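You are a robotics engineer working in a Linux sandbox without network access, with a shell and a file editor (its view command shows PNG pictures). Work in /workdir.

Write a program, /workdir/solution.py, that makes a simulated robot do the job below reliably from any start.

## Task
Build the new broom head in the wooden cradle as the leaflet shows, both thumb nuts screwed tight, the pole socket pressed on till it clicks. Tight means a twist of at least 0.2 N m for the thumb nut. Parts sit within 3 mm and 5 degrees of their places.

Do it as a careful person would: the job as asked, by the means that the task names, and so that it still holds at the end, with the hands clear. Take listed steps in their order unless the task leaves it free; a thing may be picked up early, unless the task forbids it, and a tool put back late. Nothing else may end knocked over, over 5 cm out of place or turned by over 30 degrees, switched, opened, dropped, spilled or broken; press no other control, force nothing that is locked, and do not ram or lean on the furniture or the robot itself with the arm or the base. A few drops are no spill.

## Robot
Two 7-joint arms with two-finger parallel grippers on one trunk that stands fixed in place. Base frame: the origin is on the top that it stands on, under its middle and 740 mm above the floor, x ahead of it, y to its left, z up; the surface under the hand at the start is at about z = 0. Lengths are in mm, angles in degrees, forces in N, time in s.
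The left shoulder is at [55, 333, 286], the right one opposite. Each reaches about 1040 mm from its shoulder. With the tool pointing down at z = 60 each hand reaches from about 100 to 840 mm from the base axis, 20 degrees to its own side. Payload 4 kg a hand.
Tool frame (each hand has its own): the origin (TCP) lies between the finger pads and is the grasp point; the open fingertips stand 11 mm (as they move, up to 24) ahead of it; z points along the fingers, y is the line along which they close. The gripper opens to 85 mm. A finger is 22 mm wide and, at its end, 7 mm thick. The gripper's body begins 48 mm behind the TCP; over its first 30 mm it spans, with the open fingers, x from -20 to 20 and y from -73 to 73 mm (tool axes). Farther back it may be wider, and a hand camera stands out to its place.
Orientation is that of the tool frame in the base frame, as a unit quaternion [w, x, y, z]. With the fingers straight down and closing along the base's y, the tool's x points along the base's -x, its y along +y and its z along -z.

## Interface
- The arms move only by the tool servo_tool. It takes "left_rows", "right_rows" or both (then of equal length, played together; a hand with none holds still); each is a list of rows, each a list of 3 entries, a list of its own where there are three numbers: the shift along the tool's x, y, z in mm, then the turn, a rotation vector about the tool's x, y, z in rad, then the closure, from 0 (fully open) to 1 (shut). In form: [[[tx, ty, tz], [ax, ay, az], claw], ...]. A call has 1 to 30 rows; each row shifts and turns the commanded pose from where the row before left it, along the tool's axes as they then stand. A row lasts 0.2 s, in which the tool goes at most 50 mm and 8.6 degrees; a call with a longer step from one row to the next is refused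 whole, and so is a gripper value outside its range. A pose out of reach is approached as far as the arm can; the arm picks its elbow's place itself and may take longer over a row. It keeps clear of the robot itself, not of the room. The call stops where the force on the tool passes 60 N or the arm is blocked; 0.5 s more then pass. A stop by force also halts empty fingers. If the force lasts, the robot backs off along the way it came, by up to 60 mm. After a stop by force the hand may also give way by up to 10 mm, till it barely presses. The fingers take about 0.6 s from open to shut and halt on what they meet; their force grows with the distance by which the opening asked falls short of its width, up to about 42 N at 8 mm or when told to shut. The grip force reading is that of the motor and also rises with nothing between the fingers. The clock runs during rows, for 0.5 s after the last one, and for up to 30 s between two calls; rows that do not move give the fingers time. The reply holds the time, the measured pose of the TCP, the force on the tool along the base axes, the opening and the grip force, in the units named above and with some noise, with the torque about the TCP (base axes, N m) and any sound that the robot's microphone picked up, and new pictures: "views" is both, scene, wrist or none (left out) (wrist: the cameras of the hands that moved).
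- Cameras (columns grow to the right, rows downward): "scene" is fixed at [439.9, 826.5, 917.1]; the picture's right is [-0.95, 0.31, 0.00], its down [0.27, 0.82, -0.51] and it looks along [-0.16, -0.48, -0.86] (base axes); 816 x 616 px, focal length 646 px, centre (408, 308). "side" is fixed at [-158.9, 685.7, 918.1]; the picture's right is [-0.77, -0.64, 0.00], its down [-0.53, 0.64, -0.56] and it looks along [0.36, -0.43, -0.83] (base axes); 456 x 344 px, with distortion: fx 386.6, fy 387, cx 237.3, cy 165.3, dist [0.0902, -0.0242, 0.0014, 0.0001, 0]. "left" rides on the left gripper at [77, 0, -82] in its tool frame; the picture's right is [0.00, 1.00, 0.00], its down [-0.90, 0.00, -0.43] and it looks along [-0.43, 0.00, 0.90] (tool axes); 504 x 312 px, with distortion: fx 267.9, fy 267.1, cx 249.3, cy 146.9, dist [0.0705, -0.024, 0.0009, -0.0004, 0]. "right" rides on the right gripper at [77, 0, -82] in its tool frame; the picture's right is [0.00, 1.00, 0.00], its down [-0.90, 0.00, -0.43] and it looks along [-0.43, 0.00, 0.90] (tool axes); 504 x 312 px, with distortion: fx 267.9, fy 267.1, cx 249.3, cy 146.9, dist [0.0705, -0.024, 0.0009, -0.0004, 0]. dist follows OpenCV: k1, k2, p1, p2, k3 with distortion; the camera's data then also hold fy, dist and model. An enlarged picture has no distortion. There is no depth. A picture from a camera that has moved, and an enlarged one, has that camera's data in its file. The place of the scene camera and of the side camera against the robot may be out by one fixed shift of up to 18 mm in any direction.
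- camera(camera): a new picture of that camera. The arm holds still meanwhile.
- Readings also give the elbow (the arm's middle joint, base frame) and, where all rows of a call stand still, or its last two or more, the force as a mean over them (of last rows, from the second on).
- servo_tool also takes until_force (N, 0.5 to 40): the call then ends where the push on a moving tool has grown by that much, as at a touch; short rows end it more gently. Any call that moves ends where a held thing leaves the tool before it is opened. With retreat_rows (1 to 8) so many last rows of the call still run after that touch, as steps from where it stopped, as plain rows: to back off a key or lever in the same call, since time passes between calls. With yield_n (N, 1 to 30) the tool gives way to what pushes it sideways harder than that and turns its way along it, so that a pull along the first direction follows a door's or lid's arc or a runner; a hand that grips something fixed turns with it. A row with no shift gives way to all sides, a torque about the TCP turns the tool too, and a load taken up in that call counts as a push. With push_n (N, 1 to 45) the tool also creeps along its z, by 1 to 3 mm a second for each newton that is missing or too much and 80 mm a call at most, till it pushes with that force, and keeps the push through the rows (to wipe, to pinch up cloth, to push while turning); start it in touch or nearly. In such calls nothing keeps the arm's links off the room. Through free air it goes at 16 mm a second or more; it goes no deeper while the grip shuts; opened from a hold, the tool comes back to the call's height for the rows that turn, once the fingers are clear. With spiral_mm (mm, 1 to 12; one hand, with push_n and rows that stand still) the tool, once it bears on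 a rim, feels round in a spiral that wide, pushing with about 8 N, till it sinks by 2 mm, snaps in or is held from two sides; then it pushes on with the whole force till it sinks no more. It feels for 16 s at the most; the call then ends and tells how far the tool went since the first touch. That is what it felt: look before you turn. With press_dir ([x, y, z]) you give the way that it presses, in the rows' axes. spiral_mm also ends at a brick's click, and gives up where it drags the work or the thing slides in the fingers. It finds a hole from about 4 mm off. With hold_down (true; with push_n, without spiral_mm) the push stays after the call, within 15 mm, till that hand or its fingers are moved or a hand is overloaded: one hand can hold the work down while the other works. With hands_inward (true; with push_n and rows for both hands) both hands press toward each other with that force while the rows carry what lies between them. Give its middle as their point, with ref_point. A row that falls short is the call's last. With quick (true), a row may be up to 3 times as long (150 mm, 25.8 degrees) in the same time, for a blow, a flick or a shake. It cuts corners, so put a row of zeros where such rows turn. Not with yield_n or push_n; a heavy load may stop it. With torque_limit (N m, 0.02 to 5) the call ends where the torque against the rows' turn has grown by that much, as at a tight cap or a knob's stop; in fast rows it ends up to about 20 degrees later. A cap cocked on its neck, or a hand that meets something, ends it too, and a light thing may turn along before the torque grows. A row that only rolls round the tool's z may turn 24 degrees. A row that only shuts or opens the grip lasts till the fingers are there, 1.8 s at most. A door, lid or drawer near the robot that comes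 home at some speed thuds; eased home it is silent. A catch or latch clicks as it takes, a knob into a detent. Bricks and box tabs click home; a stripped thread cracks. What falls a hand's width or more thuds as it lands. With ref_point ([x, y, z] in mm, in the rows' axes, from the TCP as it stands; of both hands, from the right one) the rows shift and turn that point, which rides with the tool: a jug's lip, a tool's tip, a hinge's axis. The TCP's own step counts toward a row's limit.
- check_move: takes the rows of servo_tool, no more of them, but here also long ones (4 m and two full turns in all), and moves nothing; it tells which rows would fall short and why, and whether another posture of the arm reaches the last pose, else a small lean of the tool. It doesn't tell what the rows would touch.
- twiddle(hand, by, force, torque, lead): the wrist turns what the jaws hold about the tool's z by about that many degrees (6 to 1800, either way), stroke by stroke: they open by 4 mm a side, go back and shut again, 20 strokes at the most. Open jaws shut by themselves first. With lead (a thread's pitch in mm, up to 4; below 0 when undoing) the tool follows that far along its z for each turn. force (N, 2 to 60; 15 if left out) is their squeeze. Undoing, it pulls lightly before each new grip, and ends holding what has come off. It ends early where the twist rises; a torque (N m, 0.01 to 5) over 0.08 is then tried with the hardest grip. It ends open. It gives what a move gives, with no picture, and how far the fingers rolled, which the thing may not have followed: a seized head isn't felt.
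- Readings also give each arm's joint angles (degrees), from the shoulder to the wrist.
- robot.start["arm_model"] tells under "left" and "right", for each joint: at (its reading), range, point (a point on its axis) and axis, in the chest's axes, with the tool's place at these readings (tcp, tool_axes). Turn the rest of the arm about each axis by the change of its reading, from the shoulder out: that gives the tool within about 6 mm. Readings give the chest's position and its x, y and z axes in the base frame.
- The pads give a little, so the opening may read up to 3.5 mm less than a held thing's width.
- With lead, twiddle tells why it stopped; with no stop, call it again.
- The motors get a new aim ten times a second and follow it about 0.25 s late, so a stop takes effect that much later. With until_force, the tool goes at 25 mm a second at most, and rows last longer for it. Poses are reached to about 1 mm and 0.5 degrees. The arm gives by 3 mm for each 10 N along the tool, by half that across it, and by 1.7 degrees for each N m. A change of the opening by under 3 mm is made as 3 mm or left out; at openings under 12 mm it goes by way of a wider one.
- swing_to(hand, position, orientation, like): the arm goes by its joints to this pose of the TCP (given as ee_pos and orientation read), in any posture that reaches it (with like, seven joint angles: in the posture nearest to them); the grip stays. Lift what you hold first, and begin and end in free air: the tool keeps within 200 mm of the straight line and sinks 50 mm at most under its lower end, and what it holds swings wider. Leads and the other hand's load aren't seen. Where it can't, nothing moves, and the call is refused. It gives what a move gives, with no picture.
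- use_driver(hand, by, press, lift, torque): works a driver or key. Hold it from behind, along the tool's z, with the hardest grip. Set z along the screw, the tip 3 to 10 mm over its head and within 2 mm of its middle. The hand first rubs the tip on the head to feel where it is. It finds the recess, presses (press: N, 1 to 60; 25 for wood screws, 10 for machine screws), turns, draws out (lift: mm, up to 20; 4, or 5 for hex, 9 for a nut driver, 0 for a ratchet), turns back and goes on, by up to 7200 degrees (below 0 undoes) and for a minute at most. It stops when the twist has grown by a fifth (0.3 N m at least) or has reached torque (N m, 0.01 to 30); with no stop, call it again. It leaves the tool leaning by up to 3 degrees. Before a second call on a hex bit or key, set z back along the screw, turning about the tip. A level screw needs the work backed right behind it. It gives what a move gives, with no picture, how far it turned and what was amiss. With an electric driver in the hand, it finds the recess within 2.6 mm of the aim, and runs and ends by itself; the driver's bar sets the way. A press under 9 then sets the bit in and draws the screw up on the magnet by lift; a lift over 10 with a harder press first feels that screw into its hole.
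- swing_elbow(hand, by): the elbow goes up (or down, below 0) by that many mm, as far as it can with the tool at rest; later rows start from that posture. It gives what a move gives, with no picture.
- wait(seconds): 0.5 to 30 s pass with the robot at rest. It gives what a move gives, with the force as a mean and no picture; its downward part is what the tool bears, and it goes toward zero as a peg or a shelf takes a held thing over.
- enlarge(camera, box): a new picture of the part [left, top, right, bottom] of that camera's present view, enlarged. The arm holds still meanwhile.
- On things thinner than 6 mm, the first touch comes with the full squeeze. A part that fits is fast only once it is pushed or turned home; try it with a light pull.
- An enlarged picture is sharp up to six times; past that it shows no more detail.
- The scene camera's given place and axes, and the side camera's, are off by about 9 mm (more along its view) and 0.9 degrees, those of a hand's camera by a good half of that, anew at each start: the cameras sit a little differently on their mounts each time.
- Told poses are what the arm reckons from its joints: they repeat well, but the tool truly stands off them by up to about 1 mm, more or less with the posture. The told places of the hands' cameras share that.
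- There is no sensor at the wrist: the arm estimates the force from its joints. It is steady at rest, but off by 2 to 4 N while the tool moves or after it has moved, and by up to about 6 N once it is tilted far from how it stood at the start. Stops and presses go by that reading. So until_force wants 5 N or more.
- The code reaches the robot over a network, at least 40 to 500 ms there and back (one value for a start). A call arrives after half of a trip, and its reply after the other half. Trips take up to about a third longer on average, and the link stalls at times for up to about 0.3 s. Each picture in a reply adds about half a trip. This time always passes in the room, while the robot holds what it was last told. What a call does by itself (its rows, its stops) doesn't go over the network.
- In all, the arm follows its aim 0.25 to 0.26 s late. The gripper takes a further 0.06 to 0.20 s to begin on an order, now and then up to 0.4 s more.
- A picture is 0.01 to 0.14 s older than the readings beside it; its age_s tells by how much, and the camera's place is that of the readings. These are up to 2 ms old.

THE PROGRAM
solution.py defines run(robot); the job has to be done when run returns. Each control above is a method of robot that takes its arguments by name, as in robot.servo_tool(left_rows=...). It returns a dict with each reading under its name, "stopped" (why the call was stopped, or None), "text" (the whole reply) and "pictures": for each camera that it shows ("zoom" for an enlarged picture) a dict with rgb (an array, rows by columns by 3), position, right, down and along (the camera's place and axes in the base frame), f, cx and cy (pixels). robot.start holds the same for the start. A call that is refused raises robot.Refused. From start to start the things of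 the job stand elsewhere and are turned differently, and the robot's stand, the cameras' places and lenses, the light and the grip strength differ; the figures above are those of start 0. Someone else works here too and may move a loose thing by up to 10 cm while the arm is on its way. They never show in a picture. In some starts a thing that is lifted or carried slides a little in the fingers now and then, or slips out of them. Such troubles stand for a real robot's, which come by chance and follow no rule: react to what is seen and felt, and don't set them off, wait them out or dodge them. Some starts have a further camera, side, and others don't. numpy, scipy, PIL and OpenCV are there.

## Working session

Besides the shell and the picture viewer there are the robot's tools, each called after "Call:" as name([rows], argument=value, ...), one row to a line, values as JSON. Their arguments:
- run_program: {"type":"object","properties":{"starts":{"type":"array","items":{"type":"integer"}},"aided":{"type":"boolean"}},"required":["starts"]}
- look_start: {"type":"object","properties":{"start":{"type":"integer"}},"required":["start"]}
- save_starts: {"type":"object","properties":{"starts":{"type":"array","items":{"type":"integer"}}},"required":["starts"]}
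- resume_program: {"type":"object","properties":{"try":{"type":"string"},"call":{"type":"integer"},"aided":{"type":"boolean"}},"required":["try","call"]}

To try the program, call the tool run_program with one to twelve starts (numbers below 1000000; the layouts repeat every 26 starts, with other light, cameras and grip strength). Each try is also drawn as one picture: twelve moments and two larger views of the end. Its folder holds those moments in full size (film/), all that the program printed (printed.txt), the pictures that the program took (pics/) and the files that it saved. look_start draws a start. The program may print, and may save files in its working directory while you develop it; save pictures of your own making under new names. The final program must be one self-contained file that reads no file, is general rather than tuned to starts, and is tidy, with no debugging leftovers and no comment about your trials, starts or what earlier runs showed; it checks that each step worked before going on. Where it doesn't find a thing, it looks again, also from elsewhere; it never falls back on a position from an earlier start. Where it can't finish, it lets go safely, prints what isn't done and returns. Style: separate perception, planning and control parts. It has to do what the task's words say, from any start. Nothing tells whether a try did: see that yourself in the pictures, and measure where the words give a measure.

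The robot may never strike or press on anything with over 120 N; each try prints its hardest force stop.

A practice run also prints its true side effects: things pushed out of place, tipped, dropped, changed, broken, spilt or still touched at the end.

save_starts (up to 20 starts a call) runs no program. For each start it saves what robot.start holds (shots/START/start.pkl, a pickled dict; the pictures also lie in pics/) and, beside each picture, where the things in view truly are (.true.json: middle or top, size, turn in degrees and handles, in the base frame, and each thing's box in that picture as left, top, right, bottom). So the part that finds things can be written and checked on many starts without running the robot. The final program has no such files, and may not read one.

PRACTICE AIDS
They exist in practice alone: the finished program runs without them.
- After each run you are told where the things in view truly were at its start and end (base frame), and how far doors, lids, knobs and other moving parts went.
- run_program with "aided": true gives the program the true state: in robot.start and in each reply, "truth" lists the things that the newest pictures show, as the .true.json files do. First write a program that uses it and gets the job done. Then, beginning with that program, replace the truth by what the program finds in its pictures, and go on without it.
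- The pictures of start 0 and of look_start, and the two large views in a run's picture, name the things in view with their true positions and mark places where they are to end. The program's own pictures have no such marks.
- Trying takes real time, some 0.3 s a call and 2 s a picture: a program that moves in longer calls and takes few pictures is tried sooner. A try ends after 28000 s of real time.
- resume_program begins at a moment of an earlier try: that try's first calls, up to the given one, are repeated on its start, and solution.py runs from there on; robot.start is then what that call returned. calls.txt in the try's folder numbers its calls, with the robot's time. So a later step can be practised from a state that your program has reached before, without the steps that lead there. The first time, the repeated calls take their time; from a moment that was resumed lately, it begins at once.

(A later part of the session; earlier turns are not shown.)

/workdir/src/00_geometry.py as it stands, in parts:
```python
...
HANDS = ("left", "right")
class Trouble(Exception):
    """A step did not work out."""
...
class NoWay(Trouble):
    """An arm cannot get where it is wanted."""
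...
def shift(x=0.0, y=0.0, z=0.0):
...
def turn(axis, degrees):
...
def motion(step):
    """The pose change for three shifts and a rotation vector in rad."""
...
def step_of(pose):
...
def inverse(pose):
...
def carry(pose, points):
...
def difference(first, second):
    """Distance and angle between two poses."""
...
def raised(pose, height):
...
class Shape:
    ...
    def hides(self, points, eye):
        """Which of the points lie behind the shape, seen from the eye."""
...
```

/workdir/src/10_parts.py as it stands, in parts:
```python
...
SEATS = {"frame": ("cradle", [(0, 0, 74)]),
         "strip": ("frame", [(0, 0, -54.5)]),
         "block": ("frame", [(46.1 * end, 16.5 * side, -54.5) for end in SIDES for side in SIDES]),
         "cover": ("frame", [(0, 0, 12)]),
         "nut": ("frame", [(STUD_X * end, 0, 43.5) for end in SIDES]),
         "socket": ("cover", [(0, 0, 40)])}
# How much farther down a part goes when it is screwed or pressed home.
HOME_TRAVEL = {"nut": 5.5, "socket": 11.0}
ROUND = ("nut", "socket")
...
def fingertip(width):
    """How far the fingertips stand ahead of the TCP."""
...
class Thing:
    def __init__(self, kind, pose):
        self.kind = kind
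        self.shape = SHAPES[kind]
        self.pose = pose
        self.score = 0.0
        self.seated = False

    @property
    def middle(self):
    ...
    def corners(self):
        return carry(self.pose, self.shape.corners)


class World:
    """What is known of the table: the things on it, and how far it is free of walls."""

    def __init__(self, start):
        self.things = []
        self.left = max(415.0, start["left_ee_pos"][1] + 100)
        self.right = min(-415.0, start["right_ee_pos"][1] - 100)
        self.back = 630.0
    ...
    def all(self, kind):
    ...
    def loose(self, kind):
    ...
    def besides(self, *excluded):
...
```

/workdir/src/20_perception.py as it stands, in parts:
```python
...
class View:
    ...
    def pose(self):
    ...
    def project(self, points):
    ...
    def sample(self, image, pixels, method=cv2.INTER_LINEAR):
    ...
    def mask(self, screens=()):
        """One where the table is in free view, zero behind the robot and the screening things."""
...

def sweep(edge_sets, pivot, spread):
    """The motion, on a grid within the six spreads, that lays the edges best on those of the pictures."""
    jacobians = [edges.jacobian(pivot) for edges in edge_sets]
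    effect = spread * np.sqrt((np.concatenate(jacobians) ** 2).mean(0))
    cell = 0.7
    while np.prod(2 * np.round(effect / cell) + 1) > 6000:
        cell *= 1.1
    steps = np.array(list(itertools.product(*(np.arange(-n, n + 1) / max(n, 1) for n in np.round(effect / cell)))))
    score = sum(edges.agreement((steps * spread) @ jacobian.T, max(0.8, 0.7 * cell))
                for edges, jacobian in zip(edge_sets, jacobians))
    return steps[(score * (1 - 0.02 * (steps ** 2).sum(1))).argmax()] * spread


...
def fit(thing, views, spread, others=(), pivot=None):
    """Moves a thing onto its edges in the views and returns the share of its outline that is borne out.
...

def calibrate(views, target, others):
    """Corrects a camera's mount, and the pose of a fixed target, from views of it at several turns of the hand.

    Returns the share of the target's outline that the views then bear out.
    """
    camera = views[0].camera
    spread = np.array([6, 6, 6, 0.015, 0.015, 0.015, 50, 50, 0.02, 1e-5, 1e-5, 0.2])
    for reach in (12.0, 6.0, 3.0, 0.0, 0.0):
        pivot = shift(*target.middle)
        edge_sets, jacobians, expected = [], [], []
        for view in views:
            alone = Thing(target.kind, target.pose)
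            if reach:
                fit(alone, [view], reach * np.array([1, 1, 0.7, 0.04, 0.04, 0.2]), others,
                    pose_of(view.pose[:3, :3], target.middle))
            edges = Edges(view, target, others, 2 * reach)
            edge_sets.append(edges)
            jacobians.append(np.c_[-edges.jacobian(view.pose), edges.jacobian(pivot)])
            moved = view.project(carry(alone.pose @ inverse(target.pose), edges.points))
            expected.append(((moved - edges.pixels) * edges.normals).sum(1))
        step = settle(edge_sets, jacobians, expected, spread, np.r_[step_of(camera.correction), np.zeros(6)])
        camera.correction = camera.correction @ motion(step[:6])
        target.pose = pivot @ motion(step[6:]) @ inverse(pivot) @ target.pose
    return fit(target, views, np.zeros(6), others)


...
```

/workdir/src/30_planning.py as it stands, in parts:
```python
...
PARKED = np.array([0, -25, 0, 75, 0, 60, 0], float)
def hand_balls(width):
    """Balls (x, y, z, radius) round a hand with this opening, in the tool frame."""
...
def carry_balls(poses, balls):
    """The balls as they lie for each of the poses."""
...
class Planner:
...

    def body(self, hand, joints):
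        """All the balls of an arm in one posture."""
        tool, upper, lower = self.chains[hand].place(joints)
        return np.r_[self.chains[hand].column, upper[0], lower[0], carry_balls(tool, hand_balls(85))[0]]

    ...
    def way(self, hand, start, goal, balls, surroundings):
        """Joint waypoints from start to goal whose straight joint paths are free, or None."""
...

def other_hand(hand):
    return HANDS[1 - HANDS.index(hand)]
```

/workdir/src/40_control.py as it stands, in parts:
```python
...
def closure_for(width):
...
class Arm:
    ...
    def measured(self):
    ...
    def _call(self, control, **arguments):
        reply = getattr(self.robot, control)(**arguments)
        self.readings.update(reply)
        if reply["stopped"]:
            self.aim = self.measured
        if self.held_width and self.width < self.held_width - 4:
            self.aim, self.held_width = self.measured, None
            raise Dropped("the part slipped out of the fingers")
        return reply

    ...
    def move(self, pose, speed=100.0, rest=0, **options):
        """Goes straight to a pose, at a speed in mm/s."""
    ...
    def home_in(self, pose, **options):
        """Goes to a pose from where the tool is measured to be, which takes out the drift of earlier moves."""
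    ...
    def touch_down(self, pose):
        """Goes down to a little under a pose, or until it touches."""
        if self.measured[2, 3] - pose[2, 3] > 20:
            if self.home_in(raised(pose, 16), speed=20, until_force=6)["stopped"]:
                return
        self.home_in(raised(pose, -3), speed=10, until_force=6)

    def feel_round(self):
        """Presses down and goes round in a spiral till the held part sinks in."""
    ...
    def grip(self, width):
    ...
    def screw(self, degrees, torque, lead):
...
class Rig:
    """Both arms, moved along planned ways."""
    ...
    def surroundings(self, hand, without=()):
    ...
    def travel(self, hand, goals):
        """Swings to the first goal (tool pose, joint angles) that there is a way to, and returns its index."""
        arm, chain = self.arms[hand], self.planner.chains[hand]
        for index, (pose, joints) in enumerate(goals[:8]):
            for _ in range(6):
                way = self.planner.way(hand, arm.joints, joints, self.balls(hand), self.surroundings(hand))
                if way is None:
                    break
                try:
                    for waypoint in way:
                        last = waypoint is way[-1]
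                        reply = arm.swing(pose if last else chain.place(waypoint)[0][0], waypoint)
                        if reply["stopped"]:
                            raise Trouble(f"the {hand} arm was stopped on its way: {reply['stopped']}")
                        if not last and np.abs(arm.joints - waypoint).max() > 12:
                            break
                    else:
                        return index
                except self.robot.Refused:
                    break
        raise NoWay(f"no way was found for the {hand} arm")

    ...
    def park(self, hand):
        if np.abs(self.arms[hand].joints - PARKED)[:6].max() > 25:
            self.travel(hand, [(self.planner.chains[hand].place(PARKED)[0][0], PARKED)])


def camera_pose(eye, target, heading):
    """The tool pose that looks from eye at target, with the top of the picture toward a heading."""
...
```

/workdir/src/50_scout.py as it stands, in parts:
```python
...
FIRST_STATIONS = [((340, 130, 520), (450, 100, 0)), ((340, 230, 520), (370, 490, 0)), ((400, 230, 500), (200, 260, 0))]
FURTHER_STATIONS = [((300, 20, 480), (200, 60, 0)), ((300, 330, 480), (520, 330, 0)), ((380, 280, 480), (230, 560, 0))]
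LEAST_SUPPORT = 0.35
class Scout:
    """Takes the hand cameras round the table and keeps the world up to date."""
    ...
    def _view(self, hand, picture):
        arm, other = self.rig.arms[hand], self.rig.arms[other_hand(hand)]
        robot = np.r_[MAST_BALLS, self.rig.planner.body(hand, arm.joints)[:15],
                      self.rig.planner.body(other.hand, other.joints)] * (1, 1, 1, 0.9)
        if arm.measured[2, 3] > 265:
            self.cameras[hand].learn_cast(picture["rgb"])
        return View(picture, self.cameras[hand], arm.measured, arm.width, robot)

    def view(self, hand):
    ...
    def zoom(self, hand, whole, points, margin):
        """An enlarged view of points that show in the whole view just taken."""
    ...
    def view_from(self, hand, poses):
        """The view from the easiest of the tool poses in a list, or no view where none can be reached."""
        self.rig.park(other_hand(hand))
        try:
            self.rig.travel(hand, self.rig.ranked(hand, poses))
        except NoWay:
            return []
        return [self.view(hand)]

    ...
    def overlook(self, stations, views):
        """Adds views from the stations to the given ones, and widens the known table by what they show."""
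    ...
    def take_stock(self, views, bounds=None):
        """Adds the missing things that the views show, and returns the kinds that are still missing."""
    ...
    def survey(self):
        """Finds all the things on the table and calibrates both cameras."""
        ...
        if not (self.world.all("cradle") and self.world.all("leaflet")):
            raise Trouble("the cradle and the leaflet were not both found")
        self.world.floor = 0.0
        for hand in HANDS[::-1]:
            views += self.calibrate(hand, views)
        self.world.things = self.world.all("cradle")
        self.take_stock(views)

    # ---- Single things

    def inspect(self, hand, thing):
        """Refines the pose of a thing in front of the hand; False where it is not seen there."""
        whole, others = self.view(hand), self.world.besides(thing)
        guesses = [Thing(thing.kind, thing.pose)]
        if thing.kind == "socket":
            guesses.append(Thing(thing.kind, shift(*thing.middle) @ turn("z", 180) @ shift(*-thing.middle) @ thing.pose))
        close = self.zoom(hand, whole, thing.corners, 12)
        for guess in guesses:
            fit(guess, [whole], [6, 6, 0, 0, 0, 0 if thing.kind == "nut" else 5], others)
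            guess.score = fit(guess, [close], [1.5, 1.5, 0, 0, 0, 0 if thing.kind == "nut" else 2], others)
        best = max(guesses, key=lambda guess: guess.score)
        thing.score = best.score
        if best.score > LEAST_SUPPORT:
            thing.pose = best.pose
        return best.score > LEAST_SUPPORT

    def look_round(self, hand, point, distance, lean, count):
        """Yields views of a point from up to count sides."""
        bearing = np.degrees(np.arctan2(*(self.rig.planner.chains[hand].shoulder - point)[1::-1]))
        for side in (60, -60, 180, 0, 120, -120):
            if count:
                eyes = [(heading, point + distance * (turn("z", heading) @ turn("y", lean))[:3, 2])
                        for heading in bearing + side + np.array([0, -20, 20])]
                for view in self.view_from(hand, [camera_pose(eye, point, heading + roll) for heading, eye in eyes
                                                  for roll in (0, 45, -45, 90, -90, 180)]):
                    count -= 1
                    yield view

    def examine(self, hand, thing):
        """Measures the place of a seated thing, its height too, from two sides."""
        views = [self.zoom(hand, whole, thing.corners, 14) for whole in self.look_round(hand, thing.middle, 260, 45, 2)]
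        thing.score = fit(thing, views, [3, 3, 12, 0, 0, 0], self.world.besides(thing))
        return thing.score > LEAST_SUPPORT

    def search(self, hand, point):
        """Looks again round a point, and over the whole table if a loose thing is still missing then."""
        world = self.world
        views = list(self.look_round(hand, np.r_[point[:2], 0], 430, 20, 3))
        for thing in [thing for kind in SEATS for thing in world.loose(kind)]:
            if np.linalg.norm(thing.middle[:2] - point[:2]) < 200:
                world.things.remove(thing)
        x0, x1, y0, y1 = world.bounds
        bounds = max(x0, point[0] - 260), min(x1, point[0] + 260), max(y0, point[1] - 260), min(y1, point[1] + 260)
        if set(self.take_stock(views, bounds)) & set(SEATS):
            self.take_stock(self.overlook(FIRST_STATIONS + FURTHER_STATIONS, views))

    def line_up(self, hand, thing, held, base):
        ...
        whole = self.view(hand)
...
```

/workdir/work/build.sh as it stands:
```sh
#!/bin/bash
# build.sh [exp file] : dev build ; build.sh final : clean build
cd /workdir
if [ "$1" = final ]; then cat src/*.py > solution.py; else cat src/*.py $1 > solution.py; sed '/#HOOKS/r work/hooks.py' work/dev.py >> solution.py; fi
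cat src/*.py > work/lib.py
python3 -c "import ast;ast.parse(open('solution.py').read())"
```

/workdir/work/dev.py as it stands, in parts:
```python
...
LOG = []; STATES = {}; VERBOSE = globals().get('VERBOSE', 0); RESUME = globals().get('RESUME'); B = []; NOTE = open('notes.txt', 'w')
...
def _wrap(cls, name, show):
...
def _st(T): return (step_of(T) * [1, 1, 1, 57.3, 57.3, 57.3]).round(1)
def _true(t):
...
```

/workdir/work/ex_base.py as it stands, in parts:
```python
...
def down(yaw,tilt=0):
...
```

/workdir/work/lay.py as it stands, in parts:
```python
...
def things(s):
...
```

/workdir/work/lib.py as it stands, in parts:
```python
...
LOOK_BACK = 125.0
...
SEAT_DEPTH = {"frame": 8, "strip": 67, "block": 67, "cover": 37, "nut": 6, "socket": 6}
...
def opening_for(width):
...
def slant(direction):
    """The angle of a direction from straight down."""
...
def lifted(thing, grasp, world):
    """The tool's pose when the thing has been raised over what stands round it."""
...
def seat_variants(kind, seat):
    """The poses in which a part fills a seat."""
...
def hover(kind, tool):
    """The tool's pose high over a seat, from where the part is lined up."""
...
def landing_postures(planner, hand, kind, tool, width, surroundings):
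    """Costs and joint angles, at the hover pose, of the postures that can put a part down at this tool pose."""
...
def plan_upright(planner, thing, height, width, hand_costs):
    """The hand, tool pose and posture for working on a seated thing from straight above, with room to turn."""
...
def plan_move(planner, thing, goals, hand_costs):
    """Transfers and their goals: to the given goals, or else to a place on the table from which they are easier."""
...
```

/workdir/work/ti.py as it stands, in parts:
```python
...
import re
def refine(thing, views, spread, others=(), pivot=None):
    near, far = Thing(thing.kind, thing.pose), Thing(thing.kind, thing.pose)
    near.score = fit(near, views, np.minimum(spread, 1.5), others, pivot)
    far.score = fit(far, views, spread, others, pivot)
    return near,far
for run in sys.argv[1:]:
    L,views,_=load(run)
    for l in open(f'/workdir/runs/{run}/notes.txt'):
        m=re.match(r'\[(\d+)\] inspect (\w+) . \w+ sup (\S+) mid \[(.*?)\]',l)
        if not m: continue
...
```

View /workdir/work/m.png

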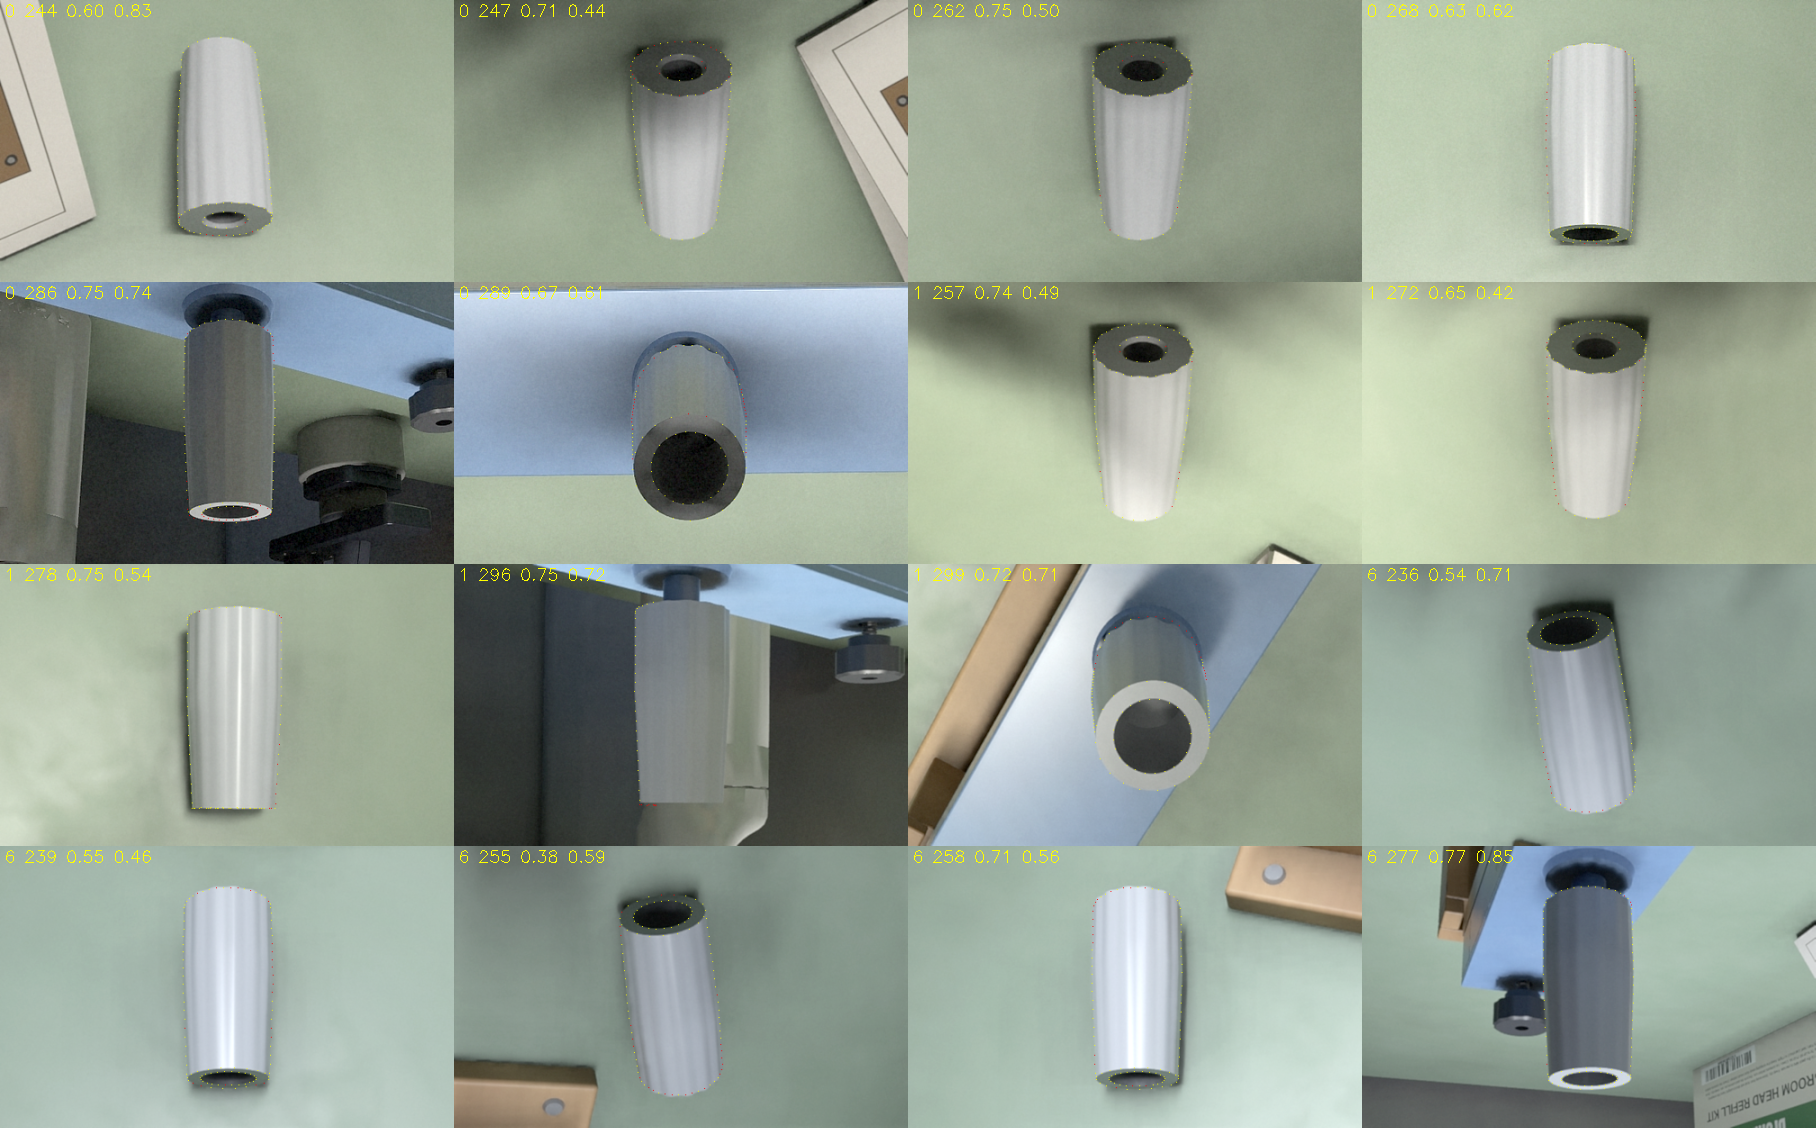

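```bash
cd /workdir; cp -r src work/src_v1; python3 - <<'E'
import re
def sub(f,a,b):
    s=open(f).read(); assert s.count(a)==1,(f,a,s.count(a)); open(f,'w').write(s.replace(a,b))
sub('src/10_parts.py','"socket": ("cover", [(0, 0, 40)])}','"socket": ("cover", [(0, 0, 39)])}')
sub('src/10_parts.py','"socket": 11.0}','"socket": 10.0}')
sub('src/10_parts.py','''        return carry(self.pose, self.shape.corners)

''','''        return carry(self.pose, self.shape.corners)

    def height_over(self, seat):
        """How far the thing, at its worst end, is from the level of a seat; infinite where it is beside it."""
        local = inverse(seat) @ self.pose
        if np.hypot(*local[:2, 3]) > 7 or local[2, 2] < 0.9:
            return np.inf
        return abs(local[2, 3]) + np.abs(local[2, :2]) @ self.shape.high[:2]

''')
sub('src/20_perception.py','''def calibrate(views, target, others):''','''def refine(thing, views, spread, others=(), pivot=None):
    """A copy of a thing, fitted close to where it was thought to be, or farther off where that is clearly better."""
    near, far = Thing(thing.kind, thing.pose), Thing(thing.kind, thing.pose)
    near.score = fit(near, views, np.minimum(spread, 1.5), others, pivot)
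    far.score = fit(far, views, spread, others, pivot)
    return far if far.score > near.score + 0.04 else near


def calibrate(views, target, others):''')
sub('src/30_planning.py','''    def body(self, hand, joints):''','''    def body(self, hand, joints, width=85):''')
sub('src/30_planning.py','carry_balls(tool, hand_balls(85))[0]]','carry_balls(tool, hand_balls(width))[0]]')
sub('src/40_control.py','''        reply = getattr(self.robot, control)(**arguments)
''','''        try:
            reply = getattr(self.robot, control)(**arguments)
        except self.robot.Refused as refusal:
            raise NoWay(f"the {self.hand} arm refused a move: {refusal}") from refusal
''')
sub('src/40_control.py','except self.robot.Refused:\n                    break','except NoWay:\n                    break')
sub('src/40_control.py','''        """Goes down to a little under a pose, or until it touches."""
        if self.measured[2, 3] - pose[2, 3] > 20:
            if self.home_in(raised(pose, 16), speed=20, until_force=6)["stopped"]:
                return
        self.home_in(raised(pose, -3), speed=10, until_force=6)
''','''        """Goes down till it touches, a little past the pose at most, and returns its height over the pose."""
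        far = self.measured[2, 3] - pose[2, 3] > 20
        if not (far and self.home_in(raised(pose, 16), speed=20, until_force=6)["stopped"]):
            self.home_in(raised(pose, -9), speed=10, until_force=6)
        return self.measured[2, 3] - pose[2, 3]
''')
sub('src/40_control.py','''        if np.abs(self.arms[hand].joints - PARKED)[:6].max() > 25:
''','''        """Takes an empty hand up and out of the way."""
        if not self.arms[hand].held_width and np.abs(self.arms[hand].joints - PARKED)[:6].max() > 25:
''')
s=open('src/50_scout.py').read()
s=s.replace("self.rig.planner.body(other.hand, other.joints)]","self.rig.planner.body(other.hand, other.joints, other.width)]")
s=s[:s.index("    # ---- Single things")]+'''    # ---- Single things

    def _adopt(self, thing, seen):
        thing.score = seen.score
        if seen.score > LEAST_SUPPORT:
            thing.pose = seen.pose
        return seen.score > LEAST_SUPPORT

    def inspect(self, hand, thing):
        """Refines the place of a thing in front of the hand; False where it is not seen there."""
        close = self.zoom(hand, self.view(hand), thing.corners, 12)
        spread = [6, 6, 0, 0, 0, 0 if thing.kind in ROUND and abs(thing.pose[2, 2]) > 0.9 else 5]
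        return self._adopt(thing, refine(thing, [close], spread, self.world.besides(thing)))

    def line_up(self, hand, base):
        """Refines the place of the part under the hand."""
        self._adopt(base, refine(base, [self.view(hand)], [3, 3, 0, 0, 0, 1], self.world.besides(base)))

    def look_round(self, hand, point, distance, lean):
        """Yields views of a point from one side after another."""
        bearing = np.degrees(np.arctan2(*(self.rig.planner.chains[hand].shoulder - point)[1::-1]))
        for side in (60, -60, 180, 0, 120, -120):
            eyes = [(heading, point + distance * (turn("z", heading) @ turn("y", lean))[:3, 2])
                    for heading in bearing + side + np.array([0, -20, 20])]
            yield from self.view_from(hand, [camera_pose(eye, point, heading + roll) for heading, eye in eyes
                                             for roll in (0, 45, -45, 90, -90, 180)])

    def side_views(self, hand, thing, margin):
        """Enlarged views of a thing from two sides from which it is not hidden."""
        views = []
        for whole in self.look_round(hand, thing.middle, 260, 55):
            if in_view(thing, whole, self.world.besides(thing)) > 0.3:
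                views.append(self.zoom(hand, whole, thing.corners, margin))
            if len(views) == 2:
                break
        return views

    def examine(self, hand, thing):
        """Measures the whole pose of a thing from two sides; False where it is not seen there."""
        spread = [4, 4, 14, 3, 3, 0 if thing.kind in ROUND else 2]
        return self._adopt(thing, refine(thing, self.side_views(hand, thing, 16), spread, self.world.besides(thing)))

    def tell_ends(self, hand, thing):
        """Finds out which way round a lying socket is."""
        views, others = self.side_views(hand, thing, 12), self.world.besides(thing)
        turned = Thing(thing.kind, shift(*thing.middle) @ turn("z", 180) @ shift(*-thing.middle) @ thing.pose)
        return self._adopt(thing, max((refine(guess, views, [6, 6, 1, 0, 0, 6], others) for guess in (thing, turned)),
                                      key=lambda guess: guess.score))

    def watch(self, hand, thing, base):
        """Lets the other hand measure where a held thing is against the part under it."""
        views = self.side_views(other_hand(hand), thing, 30)
        self.rig.park(other_hand(hand))
        pads = self.rig.arms[hand].measured @ shift(z=12)
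        seen_base = refine(base, views, [3, 3, 1, 0, 0, 1], self.world.besides(base, thing))
        seen = refine(thing, views, [10, 2, 12, 0, 8, 0], self.world.besides(thing), pads)
        if seen_base.score > LEAST_SUPPORT:
            seen.pose = base.pose @ inverse(seen_base.pose) @ seen.pose
        return self._adopt(thing, seen)

    def search(self, hand, point):
        """Looks again round a point, and over the whole table if a loose thing is still missing then."""
        world = self.world
        views = list(itertools.islice(self.look_round(hand, np.r_[point[:2], 0], 430, 20), 3))
        for thing in [thing for kind in SEATS for thing in world.loose(kind)]:
            if np.linalg.norm(thing.middle[:2] - point[:2]) < 200:
                world.things.remove(thing)
        x0, x1, y0, y1 = world.bounds
        bounds = max(x0, point[0] - 260), min(x1, point[0] + 260), max(y0, point[1] - 260), min(y1, point[1] + 260)
        if set(self.take_stock(views, bounds)) & set(SEATS):
            self.take_stock(self.overlook(FIRST_STATIONS + FURTHER_STATIONS, views))


'''
open('src/50_scout.py','w').write(s)
sub('src/20_perception.py','''def sweep(edge_sets''','''def in_view(thing, view, others):
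    """The share of a thing's edges that neither the robot nor other things hide in a view."""
    points = carry(thing.pose, thing.shape.points)
    free = view.sample(view.mask(), view.project(points)) > 0.99
    for body in others:
        back = inverse(body.pose)
        free &= ~body.shape.hides(carry(back, points), carry(back, view.eye))
    return free[points[:, 2] >= np.median(points[:, 2])].mean()


def sweep(edge_sets''')
E
cat > src/60_job.py <<'E'
# ======================================================================================
# The job
# ======================================================================================

SEATED = 3.0  # a part this near the level of its seat is in it
NUT_TORQUE = 0.4


class Builder:
    """Puts the broom head together, part by part."""

    def __init__(self, robot):
        self.world = World(robot.start)
        self.rig = Rig(robot, self.world)
        self.scout = Scout(self.rig, self.world)
        self.hand = HANDS[0]
        self.thing = None  # the part being worked on
        self.held = None  # its pose in the tool frame
        self.origin = None  # where it was taken from

    @property
    def arm(self):
        return self.rig.arms[self.hand]

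    def base_of(self, kind):
        return self.world.all(SEATS[kind][0])[0]

    def seat(self, kind, place):
        return self.base_of(kind).pose @ shift(*place)

    def hand_costs(self):
        return {hand: 0.0 if hand == self.hand else 0.7 for hand in HANDS}

    # ---- Taking and setting down

    def face(self, hand, tool, joints):
        """Brings an open hand to where it looks at the part from behind a tool pose."""
        self.rig.park(other_hand(hand))
        self.hand = hand
        self.arm.grip(85)
        self.rig.travel(hand, [(tool @ shift(z=-LOOK_BACK), joints)])

    def approach(self, transfer):
        """Comes up to the part, looking from afar and from near; False where it has to be planned anew."""
        thing, known = self.thing, self.thing.pose
        self.face(transfer.hand, known @ transfer.grasp, transfer.joints)
        for back in (55, LOOK_BACK, None):
            seen = self.scout.inspect(self.hand, thing)
            if seen and max(difference(known, thing.pose)) > 12:
                return False
            if seen and back != 55:
                return True
            if not seen and back != LOOK_BACK:
                raise Trouble(f"the {thing.kind} is not where it was")
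            self.arm.move(thing.pose @ transfer.grasp @ shift(z=-back))

    def pick(self, transfer):
        """Takes and lifts the part in front of the hand."""
        arm, thing = self.arm, self.thing
        tool = thing.pose @ transfer.grasp
        arm.closure = closure_for(opening_for(transfer.width))
        arm.move(tool @ shift(z=-45), rest=2)
        arm.move(tool @ shift(z=-30), speed=40)
        if arm.home_in(tool, speed=25, until_force=10)["stopped"]:
            raise Trouble(f"the fingers met something on their way to the {thing.kind}")
        arm.grip(0)
        if abs(arm.width - transfer.width) > 3.5:
            raise Trouble(f"the fingers did not close on the {thing.kind}")
        arm.held_width, self.origin = arm.width, thing.pose
        self.held = motion(step_of(inverse(arm.measured) @ tool) * (1, 0, 1, 0, 1, 0)) @ inverse(transfer.grasp)
        arm.move(raised(arm.aim, 35), speed=50)
        arm.move(raised(arm.aim, lifted(thing, transfer.grasp, self.world)[2, 3] - arm.aim[2, 3]))

    def carry_to(self, goals):
        """Takes the held part over the easiest of the goal poses, and returns that one."""
        arm, thing, balls = self.arm, self.thing, self.thing.shape.balls()
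        self.world.things.remove(thing)
        self.rig.loads[self.hand] = np.c_[carry(self.held, balls[:, :3]), balls[:, 3]]
        options = []
        for goal in goals:
            tool = goal @ inverse(self.held)
            costs, joints = landing_postures(self.rig.planner, self.hand, thing.kind, tool, arm.width,
                                             self.rig.surroundings(self.hand))
            if len(costs):
                costs = costs + np.abs(joints - arm.joints).max(1) / 120
                options.append((costs.min(), goal, hover(thing.kind, tool), joints[costs.argmin()]))
        options.sort(key=lambda option: option[0])
        try:
            return options[self.rig.travel(self.hand, [option[2:] for option in options])][1]
        finally:
            thing.pose = arm.measured @ self.held
            self.world.things.append(thing)
            self.rig.loads[self.hand] = np.zeros((0, 4))

    def lower(self, goal, feel):
        """Lowers the held part till it bears, feeling round where it meets a rim; returns its height over the goal."""
        arm, depth, tool = self.arm, SEAT_DEPTH[self.thing.kind], goal @ inverse(self.held)
        arm.move(raised(tool, depth + 22))
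        arm.move(raised(tool, depth + 5), speed=25, until_force=8)
        height, before = arm.touch_down(tool), np.inf
        while feel and 2.5 < height < before - 2:
            arm.feel_round()
            height, before = arm.touch_down(shift(*(arm.measured - tool)[:2, 3]) @ tool), height
        self.thing.pose = arm.measured @ self.held
        return height

    def insert(self, goal):
        """Brings the held part into its seat. Where it stops off its level, the other hand looks why."""
        thing, base = self.thing, self.base_of(self.thing.kind)
        on_base = inverse(base.pose) @ goal
        for _ in range(3):
            if thing.kind != "frame":
                self.scout.line_up(self.hand, base)
            goal = base.pose @ on_base
            if abs(self.lower(goal, feel=True)) < 2.5:
                return
            if self.scout.watch(self.hand, thing, base):
                self.held = inverse(self.arm.measured) @ thing.pose
                if thing.height_over(goal) < SEATED:
                    return
            self.arm.move(raised(self.arm.aim, 20), speed=40)
            self.arm.move(raised(self.arm.aim, hover(thing.kind, goal)[2, 3] - (self.arm.aim @ self.held)[2, 3]))
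            thing.pose = self.arm.measured @ self.held
        raise Trouble(f"the {thing.kind} did not go into its place")

    def set_down(self, goal):
        """Sets the held part down away from the broom head."""
        self.lower(goal, feel=goal[2, 3] > 3 and goal[2, 2] > 0.9)
        self.thing.pose[2, 3] = goal[2, 3]

    def release(self):
        arm = self.arm
        arm.grip(opening_for(arm.width))
        arm.move(arm.aim @ shift(z=-35), speed=60)
        arm.closure = 0.0
        arm.move(arm.aim @ shift(z=35 - LOOK_BACK))

    def let_go(self):
        """Frees the working hand: what it holds goes back where it came from, or else straight down."""
        if self.arm.held_width:
            try:
                self.set_down(self.carry_to([self.origin]))
            except Dropped:
                pass
            except Trouble:
                self.arm.touch_down(raised(self.arm.measured, -self.thing.corners[:, 2].min()))
        self.release()

    def bring(self, kind, place):
        """One go at taking a loose part to its place, or to somewhere from which that is easier."""
        for thing in self.world.loose(kind):
            if kind == "socket" and not thing.examined:
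                self.thing = thing
                if not self.scout.tell_ends(nearest_hand(thing), thing):
                    raise Trouble(f"the {kind} is not where it was")
                thing.examined = True
        seats = seat_variants(kind, self.seat(kind, place))
        plans = [(thing, *plan_move(self.rig.planner, thing, seats, self.hand_costs()))
                 for thing in self.world.loose(kind)]
        if not any(plan[1] for plan in plans):
            raise NoWay(f"no {kind} was found that a hand can take")
        self.thing, transfers, goals = min((plan for plan in plans if plan[1]), key=lambda plan: plan[1][0].cost)
        if not self.approach(transfers[0]):
            return
        self.pick(transfers[0])
        if goals is not seats:
            self.set_down(self.carry_to(goals))
            self.release()
            return
        self.insert(self.carry_to(goals))
        self.release()
        if not self.scout.examine(self.hand, self.thing):
            raise Trouble(f"the {kind} is not where it was let go")
        self.thing.seated = self.thing.height_over(self.seat(kind, place)) < SEATED

    # ---- Screwing and pressing

    def get_over(self, height, width):
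        """Brings a hand straight over the seated part, and returns its pose at this height on the part."""
        hand, tool, joints = plan_upright(self.rig.planner, self.thing, height, width, self.hand_costs())
        self.face(hand, tool, joints)
        if self.thing.kind == "nut" and not self.scout.inspect(hand, self.thing):
            raise Trouble("the nut is not on its stud")
        tool[:2, 3] = self.thing.pose[:2, 3]
        self.arm.closure = closure_for(width)
        self.arm.move(raised(tool, 35), rest=2)
        self.arm.move(raised(tool, 22), speed=40)
        return tool

    def tighten(self):
        """Screws the nut down, and tells whether the twist rose to the torque."""
        if self.arm.home_in(self.get_over(27, 42), speed=25, until_force=10)["stopped"]:
            raise Trouble("the fingers met something on their way to the nut")
        for _ in range(5):
            reason = self.arm.screw(1800, NUT_TORQUE, 1)["stopped"]
            if reason:
                return "torque asked" in reason
        return False

    def press(self):
        """Presses the socket down with the shut fingers, and tells whether it was heard to click."""
        tool = self.get_over(60 + fingertip(0), 0)
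        self.arm.touch_down(tool)
        clicked = any("heard: snap" in self.arm.move(self.arm.aim, rest=10, push_n=force)["text"]
                      for force in (25, 45))
        self.arm.move(raised(self.arm.aim, 40))
        return clicked

    def fasten(self, place):
        """Screws or presses the seated part home, and tells whether it was felt and seen to get there."""
        thing = self.thing
        felt = self.tighten() if thing.kind == "nut" else self.press()
        self.release()
        if not self.scout.examine(self.hand, thing):
            thing.seated = False
            raise Trouble(f"the {thing.kind} has come off")
        return felt and thing.height_over(raised(self.seat(thing.kind, place), -HOME_TRAVEL[thing.kind])) < SEATED

    # ---- The whole job

    def occupant(self, kind, place):
        """The part that is seated at a place, if any."""
        spot = self.seat(kind, place)[:2, 3]
        return next((thing for thing in self.world.all(kind)
                     if thing.seated and np.linalg.norm(thing.pose[:2, 3] - spot) < 10), None)

    def install(self, kind, place):
        """Fills one place, going on from what is then seen where a step does not work out."""
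        reason = "it did not get home"
        for _ in range(10):
            try:
                if not self.occupant(kind, place):
                    self.bring(kind, place)
                    continue
                self.thing = self.occupant(kind, place)
                if kind not in HOME_TRAVEL or self.fasten(place):
                    return
            except Trouble as trouble:
                reason = trouble
                spot = self.arm.measured[:3, 3] if isinstance(trouble, Dropped) else self.thing.middle
                self.let_go()
                self.scout.search(self.hand, spot)
        raise Trouble(f"the {kind} could not be fitted, as {reason}")

    def build(self):
        self.scout.survey()
        for kind, (_, places) in SEATS.items():
            for place in places:
                self.install(kind, place)
        for hand in HANDS:
            self.rig.park(hand)


def run(robot):
    Builder(robot).build()
E
python3 - <<'E'
def sub(f,a,b):
    s=open(f).read(); assert s.count(a)==1,(f,a,s.count(a)); open(f,'w').write(s.replace(a,b))
sub('/workdir/src/10_parts.py',"        self.seated = False\n","        self.seated = False\n        self.examined = False\n")
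sub('/workdir/src/30_planning.py',"def other_hand(hand):","def nearest_hand(thing):\n    return HANDS[int(thing.middle[1] < 0)]\n\n\ndef other_hand(hand):")
E
cat > work/hooks.py <<'E'
def _s_inspect(s, a, r, pre):
    t = a[1]
    if pre is None: return t.pose.copy()
    return f'{t.kind} {a[0][0]} {r} sup {t.score:.2f} mid {t.middle} moved {_st(inverse(pre) @ t.pose)}' + _true(t)
def _s_touch(s, a, r, pre):
    return 1 if pre is None else f'err {s.measured[:3,3]-a[0][:3,3]} F {s.readings[s.hand+"_ft_force"]}'
for _n in ('inspect', 'line_up', 'examine', 'tell_ends', 'watch'): _wrap(Scout, _n, _s_inspect)
_wrap(Arm, 'touch_down', _s_touch)
_wrap(Scout, 'take_stock', lambda s, a, r, pre: 1 if pre is None else f'missing {r} ' + ' '.join(f'{t.kind[:2]}{t.score:.2f}' for t in s.world.things))
_wrap(Builder, 'pick', lambda s, a, r, pre: 1 if pre is None else f'{a[0].hand} cost {a[0].cost:.1f} tilt {slant(s.arm.aim[:3,2]):.0f} w {s.arm.width} t {s.arm.readings["clock"]:.0f}')
_wrap(Builder, 'bring', lambda s, a, r, pre: 1 if pre is None else f'----- seated {s.thing.seated} h {s.thing.height_over(s.seat(*a)):.1f} real {time.time()-s.rig.robot.t0:.0f}')
_wrap(Builder, 'fasten', lambda s, a, r, pre: 1 if pre is None else f'----- {r} h {s.thing.height_over(raised(s.seat(s.thing.kind, a[0]), -HOME_TRAVEL[s.thing.kind])):.1f}')
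_wrap(Builder, 'let_go', lambda s, a, r, pre: 1)
def _verbose(cls, name):
    f = getattr(cls, name)
    def g(*a, **k):
        global VERBOSE
        v = VERBOSE; VERBOSE = 1
        try: return f(*a, **k)
        finally: VERBOSE = v
    setattr(cls, name, g)
if globals().get('TALK'): _verbose(Builder, 'press'); _verbose(Builder, 'tighten')
if globals().get('SKIP_NUTS'):
    _fasten = Builder.fasten; Builder.fasten = lambda s, p: s.thing.kind == 'nut' or _fasten(s, p)
_wrap(Arm, 'feel_round', lambda s, a, r, pre: s.measured if pre is None else f'{s.measured[:3,3]-pre[:3,3]}')
if globals().get('WATCH'):
    _lower = Builder.lower
    def _lw(s, goal, feel):
        h = _lower(s, goal, feel)
        if feel and s.thing.kind in WATCH and not getattr(s.thing, 'w', 0): s.thing.w = 1; return 99
        return h
    Builder.lower = _lw
if globals().get('STOP_AT_DROP'):
    _search = Scout.search
    def _se(s, hand, point):
        if any('thud' in o.get('text', '') or 'left the tool' in (o.get('stopped') or '') for n, k, o in LOG[-12:]):
            list(itertools.islice(s.look_round(hand, np.r_[point[:2], 0], 430, 20), 4)); raise SystemExit('dropped')
        _search(s, hand, point)
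    Scout.search = _se
E
printf 'SKIP_NUTS = 1\nWATCH = ("frame","strip","block","cover","nut","socket")\n' > work/exp0.py; work/build.sh work/exp0.py
```

```text
(no output)
```

Call:
run_program(starts=[2], aided=true)

```text
start 2: the program crashed; ended at 1419 s after 650 calls; force stops 0; side effects: none; picture: runs/015_start2/film.png
truly, at the start (base frame, mm): slotted frame middle [399.0, 386.0, 25.0], turned -94.0 degrees; bristle block middle [201.0, 627.0, 50.0], turned -83.0 degrees; bristle block middle [257.0, 634.0, 50.0], turned -83.0 degrees; bristle block middle [214.0, 528.0, 50.0], turned -83.0 degrees; bristle block middle [269.0, 535.0, 50.0], turned -83.0 degrees; squeegee strip middle [352.0, 682.0, 50.0], turned -85.0 degrees; head cover middle [234.0, 47.0, 23.0], turned 3.0 degrees; thumb nut middle [385.0, 228.0, 8.0], turned 76.0 degrees; thumb nut middle [183.0, 141.0, 8.0], turned 31.0 degrees; pole socket middle [398.0, 161.0, 15.0], turned 78.0 degrees; bristle holder middle [235.0, 581.0, 18.0], turned -83.0 degrees; leaflet middle [611.0, 228.0, 133.0], turned -92.0 degrees; strip holder middle [351.0, 682.0, 15.0], turned -85.0 degrees; refill carton middle [660.0, -130.0, 60.0], turned -96.0 degrees
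truly, at the end (base frame, mm): slotted frame middle [357.0, 294.0, 48.0], turned -40.0 degrees; bristle block middle [201.0, 630.0, 50.0], turned -82.0 degrees; bristle block middle [414.0, 291.0, 34.0], turned -42.0 degrees; bristle block middle [214.0, 531.0, 50.0], turned -83.0 degrees; bristle block middle [271.0, 538.0, 50.0], turned -82.0 degrees; squeegee strip middle [364.0, 305.0, 36.0], turned -44.0 degrees; head cover middle [234.0, 47.0, 23.0], turned 3.0 degrees; thumb nut middle [377.0, 222.0, 8.0], turned 76.0 degrees; thumb nut middle [183.0, 141.0, 8.0], turned 31.0 degrees; pole socket middle [398.0, 161.0, 15.0], turned 78.0 degrees; bristle holder middle [236.0, 583.0, 18.0], turned -83.0 degrees; strip holder middle [352.0, 682.0, 15.0], turned -85.0 degrees
Traceback (most recent call last):
  File "solution.py", line 1814, in run
    try: _run(Rec(robot))
         ~~~~^^^^^^^^^^^^
  File "solution.py", line 1705, in run
    Builder(robot).build()
    ~~~~~~~~~~~~~~~~~~~~^^
  File "solution.py", line 1699, in build
    self.install(kind, place)
    ~~~~~~~~~~~~^^^^^^^^^^^^^
  File "solution.py", line 1693, in install
    raise Trouble(f"the {kind} could not be fitted, as {reason}")
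<run_path>.Trouble: the block could not be fitted, as the fingers did not close on the block
```

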